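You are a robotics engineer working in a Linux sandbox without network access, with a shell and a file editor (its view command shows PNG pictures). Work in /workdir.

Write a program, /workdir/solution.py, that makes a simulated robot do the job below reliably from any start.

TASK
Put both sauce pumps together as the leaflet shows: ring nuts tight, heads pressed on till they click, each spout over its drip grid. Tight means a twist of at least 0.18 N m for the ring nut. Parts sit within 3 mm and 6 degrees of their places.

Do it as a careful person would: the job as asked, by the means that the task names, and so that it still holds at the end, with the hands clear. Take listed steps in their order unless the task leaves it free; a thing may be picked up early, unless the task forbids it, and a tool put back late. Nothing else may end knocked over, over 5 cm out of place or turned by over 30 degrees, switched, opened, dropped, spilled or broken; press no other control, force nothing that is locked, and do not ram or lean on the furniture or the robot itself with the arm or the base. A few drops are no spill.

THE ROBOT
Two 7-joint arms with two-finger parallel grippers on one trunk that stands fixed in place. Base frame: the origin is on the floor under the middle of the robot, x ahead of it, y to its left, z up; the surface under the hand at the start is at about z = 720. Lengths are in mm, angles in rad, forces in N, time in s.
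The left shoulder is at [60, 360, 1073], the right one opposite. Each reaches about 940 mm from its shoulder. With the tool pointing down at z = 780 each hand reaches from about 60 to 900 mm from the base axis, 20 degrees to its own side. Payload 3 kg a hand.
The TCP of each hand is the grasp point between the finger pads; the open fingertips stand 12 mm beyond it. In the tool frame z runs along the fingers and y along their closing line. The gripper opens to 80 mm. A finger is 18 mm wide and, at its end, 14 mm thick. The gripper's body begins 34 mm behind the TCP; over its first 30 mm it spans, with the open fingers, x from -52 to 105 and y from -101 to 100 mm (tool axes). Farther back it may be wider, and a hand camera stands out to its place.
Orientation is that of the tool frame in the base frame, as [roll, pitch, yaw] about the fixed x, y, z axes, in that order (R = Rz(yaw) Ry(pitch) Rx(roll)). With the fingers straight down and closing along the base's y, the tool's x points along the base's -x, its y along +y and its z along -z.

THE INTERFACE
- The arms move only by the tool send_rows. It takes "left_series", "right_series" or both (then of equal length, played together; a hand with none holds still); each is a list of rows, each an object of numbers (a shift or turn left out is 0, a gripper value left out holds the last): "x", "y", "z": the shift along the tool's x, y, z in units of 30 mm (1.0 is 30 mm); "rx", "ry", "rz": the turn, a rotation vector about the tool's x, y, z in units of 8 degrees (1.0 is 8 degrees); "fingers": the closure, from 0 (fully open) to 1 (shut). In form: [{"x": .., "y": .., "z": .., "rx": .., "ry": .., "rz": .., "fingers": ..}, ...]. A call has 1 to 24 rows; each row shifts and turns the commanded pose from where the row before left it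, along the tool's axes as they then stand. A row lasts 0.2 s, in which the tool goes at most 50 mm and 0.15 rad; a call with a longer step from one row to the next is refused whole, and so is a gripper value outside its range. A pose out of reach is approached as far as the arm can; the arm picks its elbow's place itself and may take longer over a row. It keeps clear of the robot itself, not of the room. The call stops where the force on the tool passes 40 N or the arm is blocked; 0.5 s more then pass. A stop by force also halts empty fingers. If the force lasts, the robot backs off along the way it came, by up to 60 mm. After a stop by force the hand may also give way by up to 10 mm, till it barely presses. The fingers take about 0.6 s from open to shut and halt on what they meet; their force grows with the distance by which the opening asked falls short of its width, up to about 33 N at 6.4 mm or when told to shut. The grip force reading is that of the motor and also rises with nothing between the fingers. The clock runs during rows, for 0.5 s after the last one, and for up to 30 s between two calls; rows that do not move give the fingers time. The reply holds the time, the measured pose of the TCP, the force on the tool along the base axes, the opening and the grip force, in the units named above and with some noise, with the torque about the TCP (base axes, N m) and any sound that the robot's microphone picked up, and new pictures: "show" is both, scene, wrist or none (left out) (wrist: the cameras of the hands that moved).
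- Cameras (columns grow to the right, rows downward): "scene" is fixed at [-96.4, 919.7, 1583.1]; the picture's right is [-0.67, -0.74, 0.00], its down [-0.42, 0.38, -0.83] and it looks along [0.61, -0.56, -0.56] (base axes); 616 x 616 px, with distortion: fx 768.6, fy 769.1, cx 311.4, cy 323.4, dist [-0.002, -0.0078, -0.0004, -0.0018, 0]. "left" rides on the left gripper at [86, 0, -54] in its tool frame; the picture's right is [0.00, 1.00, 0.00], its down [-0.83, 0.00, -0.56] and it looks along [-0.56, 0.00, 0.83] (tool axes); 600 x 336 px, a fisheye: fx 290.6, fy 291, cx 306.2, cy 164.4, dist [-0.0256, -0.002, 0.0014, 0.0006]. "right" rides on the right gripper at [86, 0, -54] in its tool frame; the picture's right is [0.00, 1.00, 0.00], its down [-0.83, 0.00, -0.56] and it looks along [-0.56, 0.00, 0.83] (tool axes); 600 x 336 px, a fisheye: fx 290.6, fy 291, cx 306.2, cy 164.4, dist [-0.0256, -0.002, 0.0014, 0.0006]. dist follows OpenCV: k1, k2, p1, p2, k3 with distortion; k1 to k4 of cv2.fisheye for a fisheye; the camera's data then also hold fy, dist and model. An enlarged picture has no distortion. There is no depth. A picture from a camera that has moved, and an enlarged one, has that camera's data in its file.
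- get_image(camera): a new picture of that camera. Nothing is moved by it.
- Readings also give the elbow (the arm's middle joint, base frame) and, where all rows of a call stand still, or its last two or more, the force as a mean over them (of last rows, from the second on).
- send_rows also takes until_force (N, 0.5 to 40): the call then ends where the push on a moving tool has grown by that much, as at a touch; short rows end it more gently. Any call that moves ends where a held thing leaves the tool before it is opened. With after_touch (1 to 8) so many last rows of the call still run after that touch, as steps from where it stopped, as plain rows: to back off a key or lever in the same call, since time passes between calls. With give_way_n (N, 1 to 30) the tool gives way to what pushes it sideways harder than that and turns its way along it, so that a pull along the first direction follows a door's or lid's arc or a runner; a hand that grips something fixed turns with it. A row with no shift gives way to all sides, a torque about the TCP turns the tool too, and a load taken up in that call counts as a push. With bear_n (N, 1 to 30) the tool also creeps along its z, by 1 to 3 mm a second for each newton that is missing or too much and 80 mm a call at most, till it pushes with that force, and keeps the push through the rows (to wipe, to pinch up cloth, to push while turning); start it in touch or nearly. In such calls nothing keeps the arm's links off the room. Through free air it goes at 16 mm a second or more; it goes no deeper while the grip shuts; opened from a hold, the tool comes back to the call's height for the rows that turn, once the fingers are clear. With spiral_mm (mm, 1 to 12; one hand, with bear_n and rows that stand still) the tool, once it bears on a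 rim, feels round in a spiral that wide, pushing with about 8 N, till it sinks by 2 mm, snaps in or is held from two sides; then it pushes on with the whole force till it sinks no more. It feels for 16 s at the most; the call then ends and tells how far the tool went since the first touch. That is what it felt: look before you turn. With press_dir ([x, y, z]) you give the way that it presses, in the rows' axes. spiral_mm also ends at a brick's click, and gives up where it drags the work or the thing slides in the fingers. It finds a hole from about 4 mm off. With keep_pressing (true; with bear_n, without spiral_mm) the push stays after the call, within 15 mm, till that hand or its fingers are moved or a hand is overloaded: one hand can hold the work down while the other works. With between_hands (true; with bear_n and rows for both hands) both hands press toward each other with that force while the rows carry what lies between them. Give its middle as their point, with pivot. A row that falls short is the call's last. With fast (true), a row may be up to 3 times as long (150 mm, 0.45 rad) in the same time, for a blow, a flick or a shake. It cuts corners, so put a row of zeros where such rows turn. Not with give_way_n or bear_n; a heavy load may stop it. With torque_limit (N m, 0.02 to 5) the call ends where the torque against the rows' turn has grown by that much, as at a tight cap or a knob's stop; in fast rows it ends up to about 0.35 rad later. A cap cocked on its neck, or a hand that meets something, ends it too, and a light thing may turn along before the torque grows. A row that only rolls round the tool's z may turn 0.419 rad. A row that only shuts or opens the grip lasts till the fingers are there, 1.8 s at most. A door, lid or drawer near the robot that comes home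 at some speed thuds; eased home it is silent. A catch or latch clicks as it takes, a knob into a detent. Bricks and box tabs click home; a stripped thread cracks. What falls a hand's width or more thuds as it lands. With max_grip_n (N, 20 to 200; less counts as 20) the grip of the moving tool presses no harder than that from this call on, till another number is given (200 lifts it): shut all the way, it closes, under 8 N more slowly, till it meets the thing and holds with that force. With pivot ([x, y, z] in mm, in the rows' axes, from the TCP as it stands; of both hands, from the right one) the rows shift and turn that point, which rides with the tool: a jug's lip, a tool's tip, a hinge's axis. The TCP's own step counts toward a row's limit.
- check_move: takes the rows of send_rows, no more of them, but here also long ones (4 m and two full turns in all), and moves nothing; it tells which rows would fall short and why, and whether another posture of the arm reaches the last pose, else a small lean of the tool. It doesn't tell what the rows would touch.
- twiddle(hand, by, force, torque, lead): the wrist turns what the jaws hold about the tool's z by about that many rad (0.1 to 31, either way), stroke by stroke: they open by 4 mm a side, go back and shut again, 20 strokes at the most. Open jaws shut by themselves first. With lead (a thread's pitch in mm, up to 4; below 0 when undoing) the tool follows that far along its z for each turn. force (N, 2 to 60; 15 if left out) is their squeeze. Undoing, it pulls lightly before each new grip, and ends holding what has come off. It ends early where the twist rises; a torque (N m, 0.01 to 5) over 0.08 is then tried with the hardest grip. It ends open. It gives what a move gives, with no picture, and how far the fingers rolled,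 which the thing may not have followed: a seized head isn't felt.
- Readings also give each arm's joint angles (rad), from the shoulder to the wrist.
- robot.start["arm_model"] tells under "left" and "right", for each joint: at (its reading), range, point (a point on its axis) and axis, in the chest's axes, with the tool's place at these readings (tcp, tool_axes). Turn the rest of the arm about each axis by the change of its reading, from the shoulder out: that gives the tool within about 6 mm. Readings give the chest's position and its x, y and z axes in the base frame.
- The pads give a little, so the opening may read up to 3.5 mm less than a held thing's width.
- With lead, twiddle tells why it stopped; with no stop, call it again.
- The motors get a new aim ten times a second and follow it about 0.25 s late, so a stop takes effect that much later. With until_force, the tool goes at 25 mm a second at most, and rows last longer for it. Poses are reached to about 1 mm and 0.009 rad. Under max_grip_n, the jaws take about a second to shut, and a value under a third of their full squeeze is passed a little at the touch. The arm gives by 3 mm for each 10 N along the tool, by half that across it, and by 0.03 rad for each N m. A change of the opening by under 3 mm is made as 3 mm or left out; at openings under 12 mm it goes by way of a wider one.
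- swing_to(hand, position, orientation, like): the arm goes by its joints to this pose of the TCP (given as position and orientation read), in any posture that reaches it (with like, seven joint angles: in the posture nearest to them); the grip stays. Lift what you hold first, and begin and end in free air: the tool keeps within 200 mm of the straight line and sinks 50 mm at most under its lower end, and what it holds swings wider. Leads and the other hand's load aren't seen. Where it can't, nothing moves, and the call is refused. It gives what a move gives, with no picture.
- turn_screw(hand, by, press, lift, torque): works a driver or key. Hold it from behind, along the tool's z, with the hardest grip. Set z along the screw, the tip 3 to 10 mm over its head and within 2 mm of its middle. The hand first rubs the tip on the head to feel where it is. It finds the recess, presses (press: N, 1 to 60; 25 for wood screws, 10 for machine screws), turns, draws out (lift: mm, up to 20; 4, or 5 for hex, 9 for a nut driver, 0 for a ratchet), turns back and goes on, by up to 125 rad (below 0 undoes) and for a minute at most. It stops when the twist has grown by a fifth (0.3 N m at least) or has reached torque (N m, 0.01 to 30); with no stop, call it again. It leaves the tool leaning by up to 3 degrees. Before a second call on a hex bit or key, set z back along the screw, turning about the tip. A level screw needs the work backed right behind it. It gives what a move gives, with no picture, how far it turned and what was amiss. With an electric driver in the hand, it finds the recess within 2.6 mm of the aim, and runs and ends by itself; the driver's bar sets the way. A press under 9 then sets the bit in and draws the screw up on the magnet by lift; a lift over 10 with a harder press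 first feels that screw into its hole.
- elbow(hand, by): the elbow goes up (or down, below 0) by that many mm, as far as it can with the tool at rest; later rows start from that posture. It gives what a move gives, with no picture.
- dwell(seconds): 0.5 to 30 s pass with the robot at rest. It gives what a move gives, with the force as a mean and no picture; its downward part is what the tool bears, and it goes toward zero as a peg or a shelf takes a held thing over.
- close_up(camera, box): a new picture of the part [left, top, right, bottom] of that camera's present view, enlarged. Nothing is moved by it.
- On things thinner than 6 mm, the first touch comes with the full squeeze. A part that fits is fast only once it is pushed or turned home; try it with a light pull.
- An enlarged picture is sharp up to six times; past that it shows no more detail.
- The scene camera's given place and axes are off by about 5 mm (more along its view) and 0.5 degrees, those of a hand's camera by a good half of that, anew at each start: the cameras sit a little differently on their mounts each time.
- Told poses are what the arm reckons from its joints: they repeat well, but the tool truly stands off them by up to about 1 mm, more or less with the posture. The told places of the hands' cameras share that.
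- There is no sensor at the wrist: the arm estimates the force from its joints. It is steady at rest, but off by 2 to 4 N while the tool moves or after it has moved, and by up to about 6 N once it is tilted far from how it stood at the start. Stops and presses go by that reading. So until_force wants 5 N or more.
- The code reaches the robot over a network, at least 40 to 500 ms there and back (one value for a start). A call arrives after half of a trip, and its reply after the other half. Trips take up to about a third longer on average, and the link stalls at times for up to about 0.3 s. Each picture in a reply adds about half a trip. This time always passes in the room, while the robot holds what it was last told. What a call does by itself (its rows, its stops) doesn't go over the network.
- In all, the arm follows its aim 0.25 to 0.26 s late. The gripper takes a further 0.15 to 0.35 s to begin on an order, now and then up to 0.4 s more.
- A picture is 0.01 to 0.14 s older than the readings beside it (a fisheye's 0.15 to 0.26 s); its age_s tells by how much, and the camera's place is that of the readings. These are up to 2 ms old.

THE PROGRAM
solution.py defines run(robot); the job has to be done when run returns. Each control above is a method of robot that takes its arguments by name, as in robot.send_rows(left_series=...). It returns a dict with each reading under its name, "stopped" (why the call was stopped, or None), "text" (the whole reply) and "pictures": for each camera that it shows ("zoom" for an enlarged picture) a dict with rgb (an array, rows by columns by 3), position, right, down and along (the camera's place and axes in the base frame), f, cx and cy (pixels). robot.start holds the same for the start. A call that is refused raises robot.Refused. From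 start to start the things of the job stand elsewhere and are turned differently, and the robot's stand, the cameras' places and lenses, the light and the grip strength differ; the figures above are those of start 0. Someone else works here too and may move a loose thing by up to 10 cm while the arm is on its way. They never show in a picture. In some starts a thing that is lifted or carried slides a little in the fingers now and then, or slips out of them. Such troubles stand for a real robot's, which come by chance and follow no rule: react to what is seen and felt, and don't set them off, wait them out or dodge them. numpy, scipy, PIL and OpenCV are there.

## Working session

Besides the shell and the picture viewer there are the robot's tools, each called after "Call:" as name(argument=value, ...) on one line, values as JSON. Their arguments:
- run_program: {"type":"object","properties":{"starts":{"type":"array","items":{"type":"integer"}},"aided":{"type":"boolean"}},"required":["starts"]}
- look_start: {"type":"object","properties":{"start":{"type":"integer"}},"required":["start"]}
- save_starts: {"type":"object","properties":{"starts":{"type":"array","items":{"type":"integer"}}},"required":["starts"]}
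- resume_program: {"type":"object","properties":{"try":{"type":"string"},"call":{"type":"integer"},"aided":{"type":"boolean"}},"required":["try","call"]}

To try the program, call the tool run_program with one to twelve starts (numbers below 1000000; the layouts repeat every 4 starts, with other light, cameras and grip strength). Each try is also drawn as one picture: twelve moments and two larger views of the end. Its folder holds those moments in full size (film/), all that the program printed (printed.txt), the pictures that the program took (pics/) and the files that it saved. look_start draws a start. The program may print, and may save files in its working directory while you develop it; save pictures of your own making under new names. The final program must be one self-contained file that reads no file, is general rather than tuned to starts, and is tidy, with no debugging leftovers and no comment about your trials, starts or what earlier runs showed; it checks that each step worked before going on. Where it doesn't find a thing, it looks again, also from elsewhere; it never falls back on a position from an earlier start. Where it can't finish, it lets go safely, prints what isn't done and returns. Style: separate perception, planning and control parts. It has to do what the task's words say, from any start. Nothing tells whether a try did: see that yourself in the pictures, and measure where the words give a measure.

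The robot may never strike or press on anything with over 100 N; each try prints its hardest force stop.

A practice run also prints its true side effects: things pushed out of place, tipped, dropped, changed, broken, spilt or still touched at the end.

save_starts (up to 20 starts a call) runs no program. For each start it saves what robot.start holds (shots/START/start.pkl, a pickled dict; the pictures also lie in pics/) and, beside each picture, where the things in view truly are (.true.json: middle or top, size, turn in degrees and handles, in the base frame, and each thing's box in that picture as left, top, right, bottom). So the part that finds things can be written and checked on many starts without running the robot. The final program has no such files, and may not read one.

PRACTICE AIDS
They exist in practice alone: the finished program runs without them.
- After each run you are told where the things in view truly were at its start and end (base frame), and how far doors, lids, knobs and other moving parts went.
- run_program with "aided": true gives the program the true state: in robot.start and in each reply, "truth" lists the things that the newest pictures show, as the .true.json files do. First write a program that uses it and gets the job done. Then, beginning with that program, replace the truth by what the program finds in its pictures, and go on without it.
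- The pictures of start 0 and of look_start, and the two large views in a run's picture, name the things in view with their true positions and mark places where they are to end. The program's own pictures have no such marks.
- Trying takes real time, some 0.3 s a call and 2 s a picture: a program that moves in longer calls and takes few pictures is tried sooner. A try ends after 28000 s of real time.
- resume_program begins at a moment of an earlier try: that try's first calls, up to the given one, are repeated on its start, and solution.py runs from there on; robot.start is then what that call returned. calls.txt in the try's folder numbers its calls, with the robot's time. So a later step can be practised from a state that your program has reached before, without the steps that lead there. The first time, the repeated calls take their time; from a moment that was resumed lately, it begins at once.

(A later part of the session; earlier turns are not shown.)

```bash
cd /workdir; cat src/a_geometry.py src/b_models.py
```

```text
"""Puts the two sauce pumps together, step by step as the leaflet shows.

Perception fits models of the station and the parts to the edges in the hand cameras' pictures.
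Planning picks the arm, the grasp and the way for each part, with a new grip on the mat where one is needed.
Control fetches the part, lines it up by sight, lowers it by touch, fastens it and checks its place;
after a setback it looks for what has gone astray and takes the step up anew.

Lengths are in millimetres, forces in newtons and torques in newton metres."""

import functools
import itertools
import math
from collections import namedtuple
from dataclasses import dataclass

import cv2
import numpy as np
from scipy import ndimage
from scipy.spatial.transform import Rotation

# ======================================================================================
# GEOMETRY
# ======================================================================================

UP = np.array([0.0, 0.0, 1.0])


def unit(vector):
    return vector / (np.sqrt(np.einsum("...i,...i", vector, vector))[..., None] + 1e-12)


def rotation(vector):
    """The matrix of a rotation vector (rad)."""
    return Rotation.from_rotvec(vector).as_matrix()


def rotation_vector(matrix):
    return Rotation.from_matrix(matrix).as_rotvec()


def about(axis, degrees):
    """The matrix of a turn about the x, y or z axis."""
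    return rotation(np.eye(3)["xyz".index(axis)] * math.radians(degrees))


def wrap(degrees, period=360.0):
    return (degrees + period / 2) % period - period / 2


def swing(source, target):
    """The smallest rotation that takes one direction to another."""
    axis = np.cross(source, target)
    return rotation(unit(axis) * math.atan2(np.linalg.norm(axis), np.dot(source, target)))


class Pose:
    """A rigid placement: position p and rotation matrix R."""

    def __init__(self, p=(0, 0, 0), R=None):
        self.p = np.array(p, float)
        self.R = np.eye(3) if R is None else np.array(R, float)

    def __matmul__(self, other):
        return Pose(self.p + self.R @ other.p, self.R @ other.R)

    def inverse(self):
        return Pose(-self.R.T @ self.p, self.R.T)

    def apply(self, points):
        return np.asarray(points, float) @ self.R.T + self.p

    def local(self, points):
        return (np.asarray(points, float) - self.p) @ self.R

    def shifted(self, shift):
        return Pose(self.p + shift, self.R)

    def raised(self, height):
        return self.shifted(UP * height)

    def at_height(self, height):
        return self.raised(height - self.p[2])

    def turned(self, matrix, pivot):
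        return Pose(pivot + matrix @ (self.p - pivot), matrix @ self.R)

    def towards(self, other, share):
        turn = rotation_vector(self.R.T @ other.R)
        return Pose(self.p + share * (other.p - self.p), self.R @ rotation(share * turn))

    def distance(self, other):
        return float(np.linalg.norm(self.p - other.p))

    def angle(self, other):
        return math.degrees(np.linalg.norm(rotation_vector(self.R.T @ other.R)))

    @property
    def axis(self):
        return self.R[:, 2]

    @property
    def yaw(self):
        return math.degrees(math.atan2(self.R[1, 0], self.R[0, 0]))

    @property
    def lean(self):
        return math.degrees(math.acos(np.clip(self.R[2, 2], -1, 1)))


class Box:
    """A solid block, given by its spans along x, y and z."""

    def __init__(self, x, y, z):
        self.low, self.high = np.sort(np.array([x, y, z], float), axis=1).T

    def distance(self, points):
        beyond = np.maximum(self.low - points, points - self.high)
        return np.linalg.norm(np.maximum(beyond, 0), axis=-1) + np.minimum(beyond.max(-1), 0)

    def blocks(self, points, rays):
        """Whether the rays from the points pass through the solid."""
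        rays = np.where(np.abs(rays) < 1e-9, 1e-9, rays)
        a, b = (self.low + 0.1 - points) / rays, (self.high - 0.1 - points) / rays
        return np.maximum(a, b).min(-1) > np.maximum(np.minimum(a, b).max(-1), 0) + 0.1

    def skin(self, spacing):
        ticks = [np.linspace(a, b, int((b - a) / spacing) + 2) for a, b in zip(self.low, self.high)]
        grid = np.stack(np.meshgrid(*ticks), -1).reshape(-1, 3)
        return grid[self.distance(grid) > -1e-6]


class Tube:
    """A solid or bored cylinder along z."""

    def __init__(self, radius, z, bore=0.0):
        self.radius, self.z, self.bore = radius, z, bore

    def distance(self, points):
        side = np.hypot(points[..., 0], points[..., 1]) - self.radius
        end = np.maximum(self.z[0] - points[..., 2], points[..., 2] - self.z[1])
        return np.hypot(np.maximum(side, 0), np.maximum(end, 0)) + np.minimum(np.maximum(side, end), 0)

    def blocks(self, points, rays):
        climb = np.where(np.abs(rays[:, 2]) < 1e-9, 1e-9, rays[:, 2])
        a, b = (self.z[0] + 0.1 - points[:, 2]) / climb, (self.z[1] - 0.1 - points[:, 2]) / climb
        first, last = np.maximum(np.minimum(a, b), 0), np.maximum(a, b)
        offset, flat = points[:, :2], rays[:, :2]
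        speed = (flat ** 2).sum(1) + 1e-12
        nearest = -(offset * flat).sum(1) / speed
        miss = (offset ** 2).sum(1) - nearest ** 2 * speed

        def within(radius):
            half = np.sqrt(np.maximum(radius ** 2 - miss, 0) / speed)
            return np.maximum(np.minimum(last, nearest + half) - np.maximum(first, nearest - half), 0)

        return within(self.radius - 0.1) - within(self.bore + 0.1 if self.bore else 0) > 0.1

    def skin(self, spacing):
        heights = np.linspace(*self.z, int((self.z[1] - self.z[0]) / spacing) + 2)
        hoops = [(self.radius, z) for z in heights]
        hoops += [(r, z) for z in self.z for r in np.arange(self.bore, self.radius - 1, spacing)]
        points = []
        for radius, z in hoops:
            count = int(2 * math.pi * radius / spacing) + (6 if radius else 1)
            angles = np.arange(count) * 2 * math.pi / count
            points.append(np.c_[radius * np.cos(angles), radius * np.sin(angles), np.full(count, z)])
        return np.vstack(points)


def along_line(start, end, spacing, weight):
    """Rows of a point, a tangent and a weight."""
    length = math.dist(start, end)
    count = max(int(length / spacing), 1)
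    rows = np.empty((count, 7))
    rows[:, :3] = start + (np.arange(count)[:, None] + 0.5) / count * (end - start)
    rows[:, 3:6], rows[:, 6] = (end - start) / length, weight
    return rows


def along_ring(centre, radius, u, v, spacing, weight):
    count = max(int(2 * math.pi * radius / spacing), 12)
    angles = np.arange(count)[:, None] * 2 * math.pi / count
    cos, sin = np.cos(angles), np.sin(angles)
    return np.hstack([centre + radius * (cos * u + sin * v), cos * v - sin * u, np.full((count, 1), weight)])


def along_helix(radius, z, turns, spacing, weight):
    length = 2 * math.pi * radius * (turns[1] - turns[0])
    count = int(length / spacing)
    angles, heights = 2 * math.pi * np.linspace(*turns, count), np.linspace(*z, count)
    cos, sin, same = np.cos(angles), np.sin(angles), np.ones(count)
    return np.c_[radius * cos, radius * sin, heights, -sin, cos, same * (z[1] - z[0]) / length, same * weight]


class Shape:
    """A rigid body: the solids that it fills and the edges that a camera sees of it."""

    def __init__(self, solids):
        self.solids = solids
        self.rings, self.walls, self.lines, self.spheres, self.wires = [], [], [], [], []
        self._skins, self._fixed_edges = {}, {}
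        corners = self.skin(10.0)
        self.middle, self.height = (corners.min(0) + corners.max(0)) / 2, float(corners[:, 2].max())
        self.extent = float(np.linalg.norm(corners - self.middle, axis=1).max())

    def ring(self, radius, z, weight=1.0, x=0.0):
        self.rings.append((np.array([x, 0.0, z]), radius, weight))
        return self

    def wall(self, radius, z, weight=1.0):
        self.walls.append((radius, z, weight))
        return self

    def line(self, start, end, weight=1.0):
        self.lines.append((np.array(start, float), np.array(end, float), weight))
        return self

    def loop(self, corners, weight=1.0):
        for start, end in zip(corners, corners[1:] + corners[:1]):
            self.line(start, end, weight)
        return self

    def rectangle(self, x, y, z, weight=1.0):
        return self.loop([(x[0], y[0], z), (x[1], y[0], z), (x[1], y[1], z), (x[0], y[1], z)], weight)

    def sphere(self, radius, z):
        self.spheres.append((z * UP, radius))
        return self

    def wire(self, radius, z, turns, weight=1.0, thickness=1.9):
        """A wire wound about the z axis, from one height and count of turns to another."""
        self.wires.append((radius, z, turns, thickness, weight))
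        return self

    def distance(self, points):
        return np.min([solid.distance(points) for solid in self.solids], axis=0)

    def blocks(self, points, eye):
        """Which of the points the body hides from the eye."""
        rays, offset = unit(eye - points), self.middle - eye
        if offset @ offset - ((rays @ offset) ** 2).max() > self.extent ** 2:
            return np.zeros(len(points), bool)
        return np.any([solid.blocks(points, rays) for solid in self.solids], axis=0)

    def skin(self, spacing=5.0):
        """Points on the body's outer surface."""
        if spacing not in self._skins:
            points = np.vstack([solid.skin(spacing) for solid in self.solids])
            self._skins[spacing] = points[self.distance(points) > -0.3]
        return self._skins[spacing]

    def edges(self, eye, spacing):
        """Points, tangents and weights of the edges, with the outlines as they fall for this eye."""
        spacing = 1.25 ** round(math.log(spacing, 1.25))
        if spacing not in self._fixed_edges:
            pieces = [along_ring(centre, radius, *np.eye(3)[:2], spacing, weight)
                      for centre, radius, weight in self.rings]
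            pieces += [along_line(start, end, spacing, weight) for start, end, weight in self.lines]
            self._fixed_edges[spacing] = [np.vstack(pieces)] if pieces else []
        pieces = list(self._fixed_edges[spacing])
        for radius, z, weight in self.walls:
            spread = math.acos(min(radius / (math.hypot(*eye[:2]) + 1e-9), 1))
            for angle in math.atan2(eye[1], eye[0]) + np.array([-spread, spread]):
                foot = radius * np.array([math.cos(angle), math.sin(angle), 0])
                pieces.append(along_line(foot + z[0] * UP, foot + z[1] * UP, spacing, weight))
        for centre, radius in self.spheres:
            sight, share = unit(eye - centre), radius / np.linalg.norm(eye - centre)
            u = unit(np.cross(sight, [0.1, 1.0, 0.2]))
            pieces.append(along_ring(centre + sight * radius * share, radius * math.sqrt(1 - share ** 2),
                                     u, np.cross(sight, u), spacing, 1.0))
        for radius, z, turns, thickness, weight in self.wires:
            core = along_helix(radius, z, turns, spacing, weight)
            across = np.zeros_like(core)
            across[:, :3] = unit(np.cross(core[:, 3:6], eye - core[:, :3])) * thickness / 2
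            pieces += [core + across, core - across]
        edges = np.vstack(pieces)
        return edges[:, :3], edges[:, 3:6], edges[:, 6]


# ======================================================================================
# MODELS: the station, the parts and the hand. Each part's frame is under its middle.
# ======================================================================================

WELL_X, WELL_Y, STATION_TOP = 29.0, 58.0, 92.0
SEAT_X, APRON_TOP = -58.0, 8.0
LABEL_X, LABEL_Z = -29.2, 60.3


def station_shape():
    front, back, apron, half, wall = -29, 87, -87, 116, 9
    walls = [(x, (-half, half)) for x in ((front, front + wall), (back - wall, back))]
    walls += [((front, back), y) for y in ((-wall, wall), (half - wall, half), (wall - half, -half))]
    shape = Shape([Box(x, y, (0, STATION_TOP)) for x, y in walls] + [Box((apron, back), (-half, half), (0, APRON_TOP))])
    shape.rectangle((front, back), (-half, half), STATION_TOP)
    shape.line((apron, -half, APRON_TOP - 0.3), (apron, half, APRON_TOP - 0.3), 0.5)
    for side in (-1, 1):
        shape.solids.append(Box((SEAT_X - 24, SEAT_X + 24), side * WELL_Y + np.array([-29, 29]), (APRON_TOP, 14)))
        shape.rectangle((front + wall, back - wall), (side * wall, side * (half - wall)), STATION_TOP)
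        shape.line((apron, side * half, APRON_TOP), (front, side * half, APRON_TOP), 0.5)
        shape.line((front, side * half, APRON_TOP), (front, side * half, STATION_TOP))
        shape.loop([(LABEL_X, side * WELL_Y + y, LABEL_Z + z) for y, z in ((-45, -20), (45, -20), (45, 20), (-45, 20))])
    return shape


def grid_shape():
    shape = Shape([Box((-20, 20), (-25, 25), (0, 15))]).rectangle((-20, 20), (-25, 25), 1)
    shape.rectangle((-19.3, 19.3), (-24.5, 24.5), 0.1)
    for x, y in itertools.product((-20, 20), (-25, 25)):
        shape.line((0.96 * x, y, 1), (0.96 * x, y, 10), 0.5).line((0, y, 15.1), (x, y, 15.1), 1.5)
    for y, side in itertools.product(np.linspace(-23.1, 23.1, 8), (-1, 1)):
        shape.line((20 * side, y - 1.5, 15.2), (20 * side, y + 1.5, 15.2))
        shape.line((-19, y + 2 * side, 15.1), (19, y + 2 * side, 15.1), 0.3)
    return shape


def lid_shape():
    shape = Shape([Box((-55, 55), (-55, 55), (7, 10)), Box((-48, 48), (-48, 48), (0, 7)),
                   Tube(20.6, (10, 29.5), 16.5), Tube(20.6, (29.5, 31), 18)])
    shape.rectangle((-55, 55), (-55, 55), 10).rectangle((-55, 55), (-55, 55), 7, 0.5)
    return shape.ring(20.6, 31, 0.5).ring(18, 31, 0.5).ring(16.5, 29.5).ring(20.6, 10, 0.5).wall(20.6, (10, 19), 0.5)


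def barrel_shape():
    shape = Shape([Tube(14.7, (0, 1.3)), Tube(16, (1.3, 80), 12.85), Tube(19.5, (80, 90.5), 12.85),
                   Tube(18.5, (90.5, 92), 14.35)])
    shape.ring(16, 1.3).wall(16, (1.3, 80)).ring(19.5, 80).wall(19.5, (80, 91))
    return shape.ring(19.5, 91).ring(18.5, 92, 0.5).ring(14.35, 92, 0.5).ring(12.85, 90.5)


def ball_shape():
    return Shape([Tube(5.6, (2.4, 13.6))]).sphere(7.9, 8)


def spring_shape():
    shape = Shape([Tube(11.7, (0, 47), 10.2), Tube(10.1, (47, 50), 10)]).wall(11.75, (3, 46))
    for z in range(8, 44, 5):
        shape.ring(11.75, z, 0.15)
    return shape.wire(11, (48.7, 48.7), (0, 1)).ring(11.8, 0.7)


def coil_shape(phase):
    """The spring's wire, for one of the ways in which the spring may be turned."""
    shape = Shape([Tube(9, (0, 46))]).wire(11, (1, 1), (0, 1), 3).wire(11, (49, 49), (0, 1), 3)
    return shape.wire(11, (1, 49), (phase, phase + 9))


def plunger_shape():
    shape = Shape([Tube(12.5, (0, 11.5)), Tube(6, (11.5, 76.5)), Tube(4.5, (76.5, 78))])
    shape.ring(12.5, 0.4).ring(12.5, 11.5).wall(12.5, (0.4, 11.5)).ring(6, 11.5, 0.5).wall(6, (11.5, 76.5))
    return shape.ring(6, 76.5).ring(4.5, 78, 0.5)


def nut_shape():
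    shape = Shape([Tube(26, (0, 22), 21.3), Tube(26, (22, 24.5), 6.45), Tube(24.5, (24.5, 26), 7.55)])
    shape.ring(26, 0).wall(26, (0, 24.5)).ring(26, 24.5).ring(24.5, 26, 0.5).ring(7.55, 26).ring(6.45, 24.9)
    return shape.ring(21.3, 1.2).ring(22.6, 0, 0.5).ring(6.45, 23, 0.5)


def collar_shape():
    shape = Shape([Tube(11, (0, 10.8), 6.35), Tube(10.8, (10.8, 12), 7.55)]).ring(11, 0.3).wall(11, (0.3, 11.7))
    return shape.ring(11, 11.8).ring(7.55, 12, 0.5).ring(6.35, 10.8)


def head_shape():
    shape = Shape([Tube(19, (1.2, 24.8)), Tube(17.6, (24.8, 26)), Tube(17.6, (0, 1.2), 7.4),
                   Box((0, 93.6), (-5.6, 5.6), (10.6, 19.3)), Box((84, 92), (-4, 4), (2, 10.6))])
    shape.ring(19, 1.2).wall(19, (1.2, 24.8)).ring(19, 24.8, 0.5).ring(17.6, 26, 0.5)
    shape.ring(6.15, 1.2, 3).ring(3.8, 2, 2, x=88)
    return shape.rectangle((0, 93.6), (-5.6, 5.6), 19.3).rectangle((0, 93.6), (-5.6, 5.6), 10.6)


def cross_of(x, y, z):
    return (x, 0, z), (-x, 0, z), (0, y, z), (0, -y, z)


@dataclass(eq=False)
class Kind:
    name: str
    shape: Shape
    tint: str           # its colour
    core: tuple         # points of it that show that colour from all sides
    period: int = 0     # the turn (degrees) after which it looks the same; 0 if it is round
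    stand: float = 0    # how high above the mat it waits
    falls: tuple = ()   # how it may lie after a fall: its lean and its turn about its own axis (degrees)
    even: bool = False  # whether either end may be its top
    sure: float = 0.48  # the match of its edges above which it counts as seen
    floor: float = 0    # how far down on it the fingertips reach
    ledge: float = 9    # how far from a fingertip's middle that depth is measured
    widths: tuple = ()  # what the fingers span along its y and, if it has flat sides, along its x
    waist: float = 0    # what they span halfway up, if that is less
    steepest: int = 90  # the hand's tilt (degrees) up to which its camera tells well where the part's foot is
    stroke: int = 0     # the turn (degrees) by which a hand screws it down at a time
    looks: tuple = ()   # finer shapes, of which one shows it as it is seen from close by

    def stances(self):
        """Its poses over a point of the ground: as it waits, and as it may end up after a fall."""
        turns = [about("y", lean) @ about("z", spin) for lean, spin in self.falls]
        fallen = [Pose(-np.append(turn[:2] @ self.shape.middle, (self.shape.skin() @ turn[2]).min()), turn)
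                  for turn in turns]
        return [Pose(self.stand * UP)] + [Pose()] * bool(self.stand) + fallen

    @property
    def flip(self):
        """The motion that turns it over within its own outline, if it is so squat that it may lie upside down."""
        return Pose(self.shape.height * UP, about("x", 180)) if UPSIDE_DOWN in self.falls else None


SAUCE_TINTS = ("red", "yellow")
ON_SIDE, UPSIDE_DOWN = (90, 0), (180, 0)
STATION = Kind("station", station_shape(), "sauce", period=360,
               core=tuple((LABEL_X, y, LABEL_Z + z) for y in (-92, 92, -24, 24) for z in (13, -13)))
GRID = Kind("drip grid", grid_shape(), "dark", cross_of(13, 17, 8), period=180, falls=(ON_SIDE, (90, 90), UPSIDE_DOWN),
            floor=4.5, widths=(50, 40))
LID = Kind("lid", lid_shape(), "dark", tuple(itertools.product((-44, 44, 0), (-44, 44), [9])), period=90,
           floor=12, widths=(41.2,))
BARREL = Kind("barrel", barrel_shape(), "not mat", (*cross_of(14, 14, 84), *cross_of(11, 11, 12)), falls=((87.5, 0),),
              floor=81.5, widths=(39,), waist=32)
BALL = Kind("ball", ball_shape(), "blue", ((0, 0, 8),), stand=7, floor=4.5, ledge=2, widths=(16,))
SPRING = Kind("spring", spring_shape(), "busy", ((0, 0, 25), (0, 0, 10), (0, 0, 40)), falls=(ON_SIDE,), even=True,
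              sure=0.35, floor=32, widths=(24,), steepest=25, looks=tuple(coil_shape(phase / 8) for phase in range(8)))
NUT = Kind("ring nut", nut_shape(), "dark", cross_of(18, 18, 13), falls=(ON_SIDE, UPSIDE_DOWN), sure=0.55,
           floor=15, ledge=0, widths=(52,), stroke=80)
COLLAR = Kind("portion collar", collar_shape(), "light", cross_of(9, 9, 11), falls=(ON_SIDE,), even=True, sure=0.55,
              floor=2.5, widths=(22,))
PLUNGERS = {tint: Kind(tint + " plunger", plunger_shape(), tint, ((0, 0, 6), (0, 0, 40), (0, 0, 70)),
                       falls=((95.7, 0),), floor=54, widths=(12,)) for tint in SAUCE_TINTS}
HEADS = {tint: Kind(tint + " head", head_shape(), tint, ((80, 0, 15), (45, 0, 15), *cross_of(13, 13, 13)), period=360,
                    falls=((90, 82), (90, -82), UPSIDE_DOWN), floor=5, widths=(38,)) for tint in SAUCE_TINTS}
INVENTORY = [(LID, 2), (BARREL, 2), (NUT, 2), (GRID, 2)] + [(kind, 1) for kind in (*HEADS.values(), *PLUNGERS.values())]
INVENTORY += [(BALL, 2), (COLLAR, 2), (SPRING, 2)]
TALLEST_PART = 92.0
BALL_CUP = Shape([Tube(15, (-7, -4)), Tube(8.5, (-4, 1.5))])

FINGERTIP, FINGER_HALF_WIDTH, FULL_OPENING = 12.0, 9.0, 80.0
LENS = np.array([86.0, 0.0, -54.0])


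@functools.lru_cache(maxsize=None)
def finger_shape(opening):
    """Both fingers in the tool's frame."""
    inner, across = opening / 2, (-FINGER_HALF_WIDTH, FINGER_HALF_WIDTH)
    return Shape([box for side in (-1, 1) for box in (
        Box(across, (side * inner, side * (inner + 15)), (-9, FINGERTIP)),
        Box((-10.5, 10.5), (side * (inner + 3), side * (inner + 27)), (-34, -9)))])


def pad_shape(opening):
    """The edges of the finger pads that their own camera sees best."""
    shape = Shape([Box((-1, 1), (-1, 1), (20, 22))])
    for side in (-1, 1):
        inner, outer, back, rim = side * (opening / 2 + np.array([2.5, 7.0, 5.9, 9.2]))
        shape.line((9, rim, -6), (9, rim, 6)).line((8, back, -9), (-6, back, -9))
        shape.line((9, inner, 8), (9, outer, 8)).line((-9, inner, -6.6), (-9, outer, -6.6))
    return shape


PALM = Shape([Box((-18, 18), (-102, 102), (-50, -34)), Box((-25, 25), (-102, 102), (-75, -50)),
              Box((-32, 32), (-102, 102), (-105, -75)),
              Box((-52, -30), (-16, 16), (-85, -45)), Box((28, 80), (-12, 12), (-100, -70)),
              Box((74, 112), (-14, 14), (-84, -58)), Box((82, 101), (-14, 14), (-58, -47)), Tube(48, (-200, -105))])
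```

```bash
cd /workdir; cat src/d_scene.py
```

```text
# ======================================================================================
# PERCEPTION 2: finding the things on the bench and keeping track of them
# ======================================================================================

BENCH_AREA, BENCH_Z = ((540, -260), (1000, 660)), 722.0
MAP_ORIGIN, MAP_SIZE, MAP_CELL = np.array([380.0, -440.0]), (380, 620), 2.0
CLUTTER_HEIGHT, MAT_THICKNESS = 110.0, 3.0
GOOD_MATCH, FIRM_MATCH, CLEAR_MATCH, DOUBT = 0.4, 0.52, 0.62, 0.1


class Part(Body):
    """A thing of some kind. Once it is fitted, it has a seat in the station's frame and rides on the station."""

    def __init__(self, kind, pose):
        super().__init__(kind.shape, pose)
        self.kind, self.seat = kind, np.zeros(3) if kind is STATION else None

    @property
    def fitted(self):
        return self.seat is not None

    @property
    def upright(self):
        return self.pose.lean < 45

    @property
    def on_side(self):
        return 45 <= self.pose.lean < 135

    @property
    def period(self):
        """The turn about the upright (degrees) after which it looks the same; 0 if any will do."""
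        return 360 if self.on_side else self.kind.period

    @property
    def crown(self):
        """The point over its middle that is level with its top."""
        return np.append(self.middle[:2], self.outline()[:, 2].max())

    def outline(self, low=-np.inf):
        """Points of the room on the part, from a height of its own upwards."""
        skin = self.shape.skin(5.0)
        return self.pose.apply(skin[skin[:, 2] >= low])


def overlap(one, other):
    """Whether two bodies would fill the same room."""
    return any(b.shape.distance(b.pose.local(np.vstack([a.pose.apply(a.shape.skin(8.0)), a.middle]))).min() < -2.5
               for a, b in ((one, other), (other, one)))


def yaw_step(kind):
    """A turn (degrees) that moves the kind's rim by a few millimetres."""
    return 270 / (kind.shape.extent + np.linalg.norm(kind.shape.middle[:2]))


def settle_on_edges(part, views, others, reach):
    """Fits a part that stands within reach of where it is thought to, and returns the match."""
    height = part.pose.p[2]
    for step in [step for step in (3.0, 1.0) if step < reach]:
        shares = np.arange(-2, 3) * step / 4 if part.period else [0]
        search(part, views, others, lattice(reach, reach, 0, step=step), step,
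               [about("z", share * yaw_step(part.kind)) for share in shares], part.middle)
        reach = step + 1
    refine(part, views, others, stiffness((5, 5, 0.5), (0.02, 0.02, 5 if part.period else 0.02)), pivot=part.middle)
    score = match(part, views, others)
    part.pose = part.pose.at_height(height)
    return score


def lean_on_edges(part, views, others, floor):
    """Fits a part that may have come to rest askew, with its trunk above the floor, and returns the match."""
    sight, skin = unit(views[-1].camera.p - part.middle), part.shape.skin()
    trunk = skin[np.linalg.norm(skin[:, :2], axis=1) < 30]
    for tilt, step in ((7, 3.0), (2.5, 1.0)):
        turns = [rotation(np.radians(vector)) for vector in lattice(2 * tilt, 2 * tilt, 0, step=tilt)]
        search(part, views, others, lattice(*[3 * step] * 3, step=step), step, turns, part.middle)
        part.pose = part.pose.shifted(sight / sight[2] * max(floor - part.pose.apply(trunk)[:, 2].min(), 0))
    refine(part, views, others, stiffness((3, 3, 3), (3, 3, 3)), pivot=part.middle)
    return match(part, views, others) * (part.pose.apply(trunk)[:, 2].min() > floor - 2)


def sightings(kind, stance, views, others, places, tolerance=3.0):
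    """Parts of this kind that the views show in that stance at any of the places, with their matches."""
    period, guesses = Part(kind, stance).period, []
    yaws = np.arange(0, period, 1.5 * yaw_step(kind)) if period else [0]
    if kind.even and period:
        yaws = yaws[np.abs(yaws - 180) <= 90]
    for other in others:
        places = places[other.shape.distance(other.pose.local(places + 5 * UP)) > 3]
    for pose in (Pose(R=about("z", yaw)) @ stance for yaw in yaws):
        left = places
        for point in pose.apply(kind.core):
            left = left[tint_share(views, kind.tint, left + point) > 0.3]
        tiles = np.unique(left // 60, axis=0, return_inverse=True)[1].ravel()
        for tile in (left[tiles == index] for index in np.unique(tiles)):
            guess = Part(kind, pose.shifted(tile.mean(0)))
            guesses.append((search(guess, views, [], tile - tile.mean(0), tolerance), guess))
    tried, found = [], []
    for _, guess in best_first(guesses):
        if len(tried) < 6 and not any(guess.pose.distance(pose) < 12 for pose in tried):
            if not any(overlap(guess, other) for other in others):
                tried.append(guess.pose)
                found.append((settle_on_edges(guess, views, others, 2 * tolerance), guess))
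    return found


def best_first(found):
    return sorted(found, key=lambda pair: -pair[0])


def places_within(low, high, height, step=3.0):
    return np.append((np.add(low, high)) / 2, height) + lattice(*np.subtract(high, low) / 2, 0, step=step)


def align_on_fingers(views, opening):
    """Shifts a camera's mount till the finger pads show where they are, and returns the match."""
    mount, shape = views[0].mount, pad_shape(opening)
    poses = [(view.tool, view.screens) for view in views]
    for view in views:
        view.tool, view.screens = Pose(), []
    pads = Body(shape, Pose())
    search(pads, views, [], lattice(12, 9, 12, step=0.75), 0.8)
    refine(pads, views, [], stiffness((9, 9, 9), (0.001,) * 3), reaches=(0.6, 0.4, 0.3))
    score = match(pads, views, [])
    for view, (tool, screens) in zip(views, poses):
        view.tool, view.screens = tool, screens
    mount.p = mount.p - pads.pose.p
    return score


def calibrate(parts, views, anchors, reaches):
    """Fits the parts' places, the mat's height and the cameras' mounts to all views at once.

    anchors are pairs of a mount and the pose that it is held near."""
    mounts = [mount for mount, _ in anchors]
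    slot = {id(item): slice(6 * index, 6 * index + 6) for index, item in enumerate(mounts + views + parts)}
    size = 6 * len(slot) + 1
    for reach in reaches:
        matrix, pull = np.zeros((size, size)), np.zeros(size)
        priors = [(mount, stiffness((0.4,) * 3, (0.3,) * 3), offset_from(anchor, mount)) for mount, anchor in anchors]
        priors += [(view, stiffness((0.4,) * 3, (0.04,) * 3), offset_from(view.screens[0].pose, view.tool))
                   for view in views]
        priors += [(part, stiffness((5, 5, 0.01), (0.001, 0.001, 5 if part.kind.period else 0.001)), np.zeros(6))
                   for part in parts]
        for item, prior, offset in priors:
            matrix[slot[id(item)], slot[id(item)]] += prior
            pull[slot[id(item)]] -= prior @ offset
        matrix[-1, -1] += 0.1
        for part, view in itertools.product(parts, views):
            points, gaps, directions, precision = view.misfit(part, parts, reach)
            by_hand = -leverage(points, directions, view.tool.p)
            rows = np.c_[leverage(points, directions, part.pose.p), by_hand,
                         by_hand @ np.kron(np.eye(2), view.tool.R), directions[:, 2]]
            columns = np.r_[slot[id(part)], slot[id(view)], slot[id(view.mount)], size - 1]
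            matrix[np.ix_(columns, columns)] += rows.T @ (rows * precision[:, None])
            pull[columns] += rows.T @ (gaps * precision)
        step = np.linalg.solve(matrix, pull)
        for mount in mounts:
            moved = nudged(mount, step[slot[id(mount)]])
            mount.p, mount.R = moved.p, moved.R
        for view in views:
            view.tool = nudged(view.tool, step[slot[id(view)]])
        for part in parts:
            part.pose = nudged(part.pose, step[slot[id(part)]]).raised(step[-1])


def map_cells(points):
    """The indices of the bench map's cells under the points."""
    cells = ((points[..., :2] - MAP_ORIGIN) / MAP_CELL + 0.5).astype(np.int32)
    return np.clip(cells[..., 0], 0, MAP_SIZE[0] - 1), np.clip(cells[..., 1], 0, MAP_SIZE[1] - 1)


def map_points(height):
    cells = np.indices(MAP_SIZE).reshape(2, -1).T
    return np.c_[MAP_ORIGIN + MAP_CELL * cells, np.full(len(cells), height)]


def map_ground(views, bodies, height):
    """The ground's heights without the known things: 0 on the bare mat, less beside it, a little more where
    something flat covers it, and much on coloured clutter beside it and on the leaflet's stand behind it."""
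    points = map_points(height)
    coarse = points.reshape(*MAP_SIZE, 3)[::2, ::2]

    def shares(tint):
        share = tint_share(views, tint, coarse.reshape(-1, 3), bodies).reshape(coarse.shape[:2])
        return np.kron(share, np.ones((2, 2)))

    mat, gaudy = shares("mat"), shares("gaudy")
    regions, _ = ndimage.label(ndimage.binary_opening(mat > 0.4, iterations=3))
    sizes = np.bincount(regions.ravel())[1:]
    cells = np.argwhere(np.isin(regions, 1 + np.flatnonzero(sizes > 0.1 * sizes.max())))
    outline = np.zeros(MAP_SIZE, np.uint8)
    cv2.fillConvexPoly(outline, cv2.boxPoints(cv2.minAreaRect(cells[:, ::-1].astype(np.float32))).astype(np.int32), 1)
    covered = ndimage.binary_opening((mat >= 0) & (mat < 0.3), iterations=3)
    ground = np.where(outline > 0, 0.5 * covered, -1.0)
    gaudy[:cells[:, 0].min()] = 0
    clutter = ndimage.binary_opening(gaudy > 0.5, iterations=4) & ~ndimage.binary_dilation(outline, iterations=10)
    ground[ndimage.binary_dilation(clutter, iterations=4)] = CLUTTER_HEIGHT
    behind = (np.arange(MAP_SIZE[0]) - cells[:, 0].max()) * MAP_CELL - 45
    return np.where(behind[:, None] > 0, np.maximum(ground, 4 * behind[:, None]), ground)


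class Scene:
    """What is known of the bench: the station, the parts, the cups in which the balls wait, and the ground.

    astray tells that the station may have been moved; mistaken are the parts that were not where they seemed to be;
    mishaps are the tool's poses at which something has gone wrong."""

    def __init__(self):
        self.station, self.parts, self.cups, self.ground = None, [], [], None
        self.last_seen, self.astray, self.mistaken, self.mishaps = None, False, [], []

    @property
    def height(self):
        return BENCH_Z if self.station is None else self.station.pose.p[2]

    @property
    def area(self):
        """The corners of the mat with a border round it."""
        mat = MAP_ORIGIN + MAP_CELL * np.argwhere(self.ground == 0)
        return mat.min(0) - 25, mat.max(0) + 45

    def bodies(self, *without):
        return [body for body in [self.station] + self.parts + self.cups if body is not None and body not in without]

    def heights(self, bodies, ground):
        """A map of how high above the mat the bodies stand on that ground."""
        heights = ground.copy()
        for body in bodies:
            points = body.pose.apply(body.shape.skin(1.4))
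            np.maximum.at(heights, map_cells(points), points[:, 2] - self.height)
        return heights

    def loose(self, kind):
        return [part for part in self.parts if part.kind is kind and not part.fitted]

    def missing(self):
        """The kinds of which not all are known, with how many."""
        counts = [(kind, count - sum(part.kind is kind for part in self.parts)) for kind, count in INVENTORY]
        return [(STATION, 1)] * self.astray + [(kind, count) for kind, count in counts if count > 0]

    def forget(self, part):
        """Takes note that the station or a part has gone from its place."""
        self.last_seen = np.append(part.pose.p[:2], self.height)
        if part is self.station:
            self.astray = True
        else:
            self.parts.remove(part)
            self.mistaken.append(part)

    def plausible(self, part, score):
        """Whether a part is clear of the others and of clutter, and not where one has seemed to be time and again.

        A part that shows clearly may have pushed loose ones aside."""
        doubts = sum(other.kind is part.kind and other.pose.distance(part.pose) < 8 for other in self.mistaken)
        movable = [other for other in self.parts if not other.fitted and other.kind is not part.kind]
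        others = self.bodies(*movable) if score > CLEAR_MATCH else self.bodies()
        clear = self.ground[map_cells(part.middle)] < 1 and not any(overlap(part, other) for other in others)
        return doubts < 2 and clear

    def find_station(self, views, low, high):
        loose = [part for part in self.parts if not part.fitted]
        found = best_first(sightings(STATION, Pose(), views, loose, places_within(low, high, self.height, 6.0), 5.0))
        if found and found[0][0] > GOOD_MATCH:
            self.station = self.station or found[0][1]
            self.put(self.station, found[0][1].pose)
            self.astray = False

    def fallen(self, kind, views, low, high):
        """Sightings of a kind of part in any stance: on the mat, leaning on another part, or on the station.

        The less likely its place, the better it has to match."""
        fixed = [self.station] + [part for part in self.parts if part.fitted]
        places, found = places_within(low, high, self.height), []
        ledges = self.heights(fixed, np.zeros(MAP_SIZE))[map_cells(places)]
        perches = (places + ledges[:, None] * UP)[(ledges > 0) & (ledges < STATION_TOP + 8)]
        for stance in kind.stances:
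            found += [(score - 0.15, part) for score, part in sightings(kind, stance, views, self.bodies(), perches)]
            found += sightings(kind, stance, views, self.bodies(), places[ledges == 0])
        if not any(score > CLEAR_MATCH for score, _ in found):
            low_places = (places + ledges[:, None] / 2 * UP)[ledges < 2 * APRON_TOP]
            for stance in kind.stances:
                for _, part in sightings(kind, stance, views, fixed[1:] + self.loose(kind), low_places):
                    found.append((lean_on_edges(part, views, self.bodies(), self.height - MAT_THICKNESS) - 0.1, part))
        for score, part in best_first(found)[:3]: note("sighting", part, views[-1], self.bodies(), part.pose, score)  #dev
        return found

    def admit(self, found, doubt=0.0):
        """Adds those of the sighted parts that are missing, if their matches leave no such doubt."""
        for score, part in best_first(found):
            if part.kind in dict(self.missing()) and score > part.kind.sure + doubt and self.plausible(part, score):
                self.parts.append(part)
                if part.kind is BALL and abs(part.pose.p[2] - self.height - BALL.stand) < 0.5:
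                    self.cups.append(Body(BALL_CUP, part.pose))

    def recover(self, views, low, high):
        """Adds what has gone missing and shows beyond doubt between two corners, and returns all sightings."""
        if self.astray:
            self.find_station(views, low, high)
        if self.astray:
            return []
        found = [pair for kind, _ in self.missing() for pair in self.fallen(kind, views, low, high)]
        self.admit(found, DOUBT)
        return found

    def discover(self, views, anchors):
        """Finds the station and the parts in views of the whole bench, and calibrates the cameras on them."""
        if self.station is None:
            self.find_station(views, *BENCH_AREA)
            if self.station is None:
                return
            calibrate([self.station], views, anchors, (4, 3, 2, 1.5, 1))
            self.ground = map_ground(views, self.bodies(), self.height)
        for kind in [kind for kind, _ in INVENTORY] * 2:
            if kind in dict(self.missing()):
                places = places_within(*self.area, self.height)
                self.admit(sightings(kind, kind.stances[0], views, self.bodies(), places))
        calibrate([self.station] + self.parts, views, anchors, (1.5, 1, 0.8))
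        self.ground = map_ground(views, self.bodies(), self.height)

    def label_tint(self, views, side):
        """The colour of the label on that side of the station."""
        points = [(LABEL_X, side * WELL_Y + y, LABEL_Z + z) for y in (-30, 0, 30) for z in (-14, 14)]
        return max(SAUCE_TINTS, key=lambda tint: tint_share(views, tint, self.station.pose.apply(points)).mean())

    def put(self, part, pose):
        """Gives a part a new pose; all that is fitted to the station goes along with it."""
        motion, part.pose = pose @ part.pose.inverse(), pose
        for rider in [other for other in self.parts if other.fitted and part is self.station]:
            rider.pose = motion @ rider.pose


# ======================================================================================
# PERCEPTION 3: close looks at parts in the hand and on the station
# ======================================================================================


def fit_held(body, view, others, reach, spin):
    """Fits a held body that may have slid and swung between the pads by up to reach, and returns the match."""
    tool, anchor = view.tool, body.pose
    axes = np.c_[np.cross(tool.R[:, 1], anchor.axis), tool.R[:, 1], anchor.axis]
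    if not reach:
        refine(body, [view], others, stiffness((1.5, 0.7, 1.0), (0.3, 0.7, spin), axes), anchor, tool.p)
        return match(body, [view], others)
    for step in (3.0, 1.0):
        swings = np.arange(-int(reach / step), int(reach / step) + 1) * step / max(body.shape.extent * 1.5, 30)
        search(body, [view], others, lattice(reach, 1, reach, step=step) @ tool.R.T, step,
               [rotation(tool.R[:, 1] * angle) for angle in swings], tool.p)
        reach = step + 0.1
    prior = stiffness((8, 0.7, 8), (0.5, 10, 2 * spin), axes)
    refine(body, [view], others, prior, anchor, tool.p, reaches=(0.8, 0.6, 0.4, 0.3, 0.3))
    return match(body, [view], others)


def find_in_hand(part, view, others, reach):
    """Fits a held part and returns the match. It counts as having slid only if the view is clear about that."""
    trials = []
    for shape, slide in itertools.product(part.kind.looks or [part.shape], (0, reach)):
        body = Body(shape, part.pose)
        score = fit_held(body, view, others, slide, 2 if part.kind.period else 0.01)
        if not slide or score > FIRM_MATCH:
            trials.append((score - 0.1 * bool(slide), body.pose))
    score, part.pose = max(trials, key=lambda trial: trial[0])
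    return score


def refit(part, views, scene, reach):
    """The pose at which views show the station or a part fitted to it, within reach of the known one, and the match."""
    others, trials, step = scene.bodies(part), [], 1.2 if part.kind is STATION else 0.8
    prior = stiffness((reach / 2, reach / 2, 0.7), (0.02, 0.02, 60 / part.shape.extent if part.kind.period else 0.02))
    for afar in {False, reach > 2}:
        probe = Body(part.shape, part.pose)
        if afar:
            search(probe, views, others, lattice(reach, reach, 0, step=step), step)
        refine(probe, views, others, prior, part.pose, reaches=(1.5 * step, step, 0.5, 0.35, 0.3))
        trials.append((match(probe, views, others) - 0.03 * afar, probe.pose))
    score, pose = max(trials, key=lambda trial: trial[0])
    return pose, score


def find_near(part, place, view, others):
    """Fits a part that may be a centimetre off its place and askew, and returns the match."""
    trials, top = [], place.apply(part.shape.height * UP)
    for stages in ([(1.6, 0.8)], [(8, 1.6), (1.2, 0.6)]):
        part.pose = place
        for reach, step in stages:
            shares = np.arange(-3, 4) * step / 3 if part.period else [0]
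            search(part, [view], others, lattice(reach, reach, reach, step=step), step,
                   [about("z", share * yaw_step(part.kind)) for share in shares])
        refine(part, [view], others, stiffness((3, 3, 3), (2, 2, 5 if part.period else 0.02)), place, top)
        trials.append((match(part, [view], others) - 0.03 * len(trials), part.pose))
    score, part.pose = max(trials, key=lambda trial: trial[0])
    return score


def evidence(body, score, view, others):
    """The length of the body's edges that a view shows, weighed by how well they match."""
    return (score - GOOD_MATCH) * view.edges(body, others, 1.5)[2].sum()


def find_standing(part, view, scene, reach):
    """Fits a part that stands on the mat, or else beside it, askew on its edge or the other way up.

    Returns the match."""
    others = scene.bodies(part)
    trials = [(settle_on_edges(part, [view], others, reach), part.pose)]
    if trials[0][0] < 0.75:
        trials.append((lean_on_edges(part, [view], others, scene.height - MAT_THICKNESS) - 0.15, part.pose))
    score, part.pose = max(trials, key=lambda trial: trial[0])
    if part.kind.flip and not part.on_side:
        twin = Part(part.kind, trials[0][1] @ part.kind.flip)
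        rival = settle_on_edges(twin, [view], others, 2)
        note("flipped %.2f %.2f  %.0f %.0f" % (score, rival, evidence(part, score, view, others), evidence(twin, rival, view, others)))  #dev
        if rival > FIRM_MATCH and evidence(twin, rival, view, others) > 1.15 * evidence(part, score, view, others):
            score, part.pose = rival, twin.pose
    return score


def sits_at(part, place, view):
    """Whether a part is at its place; a view tells less along its line of sight than across it."""
    top = part.shape.height * UP
    offset, sight = part.pose.apply(top) - place.apply(top), unit(part.middle - view.camera.p)
    along = offset @ sight
    note("offset", offset.round(1), "across %.1f along %.1f yaw %.1f lean %.1f" % (np.linalg.norm(offset - along * sight), along, wrap(part.pose.yaw - place.yaw), part.pose.lean))  #dev
    straight = abs(wrap(part.pose.yaw - place.yaw)) < 3 and part.pose.lean < 4
    return straight and np.linalg.norm(offset - along * sight) < 2.5 and abs(along) < 6


def seen_in_bore(barrel, view, image, radius, heights):
    """An image's median over what the view shows of some rings in the barrel; not a number if it shows none."""
    rings = barrel.pose.apply(np.vstack([along_ring(z * UP, radius, *np.eye(3)[:2], 1.0, 1)[:, :3] for z in heights]))
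    shown = rings[view.sees(rings, [barrel])]
    return np.median(sample(image, view.project(shown))) if len(shown) else math.nan


def holds_ball(barrel, view):
    """Whether the ball covers the valve's hole, which else shows much lighter than the bore's floor round it."""
    hole, floor = (seen_in_bore(barrel, view, view.rgb.mean(2) + 1, radius, [4]) for radius in (2, 10.5))
    note("hole %.2f" % (hole / floor))  #dev
    return hole < 1.3 * floor


def holds_spring(barrel, view):
    """Whether the spring's coils make the bore look ribbed below the smooth wall of its upper part."""
    ribbing = np.sqrt(np.linalg.norm(view.slant, axis=2))
    coils = seen_in_bore(barrel, view, ribbing, 11.7, range(40, 57))
    wall = seen_in_bore(barrel, view, ribbing, 12.6, range(64, 80))
    note("coil %.2f" % (coils / wall))  #dev
    return coils > 1.25 * wall
```

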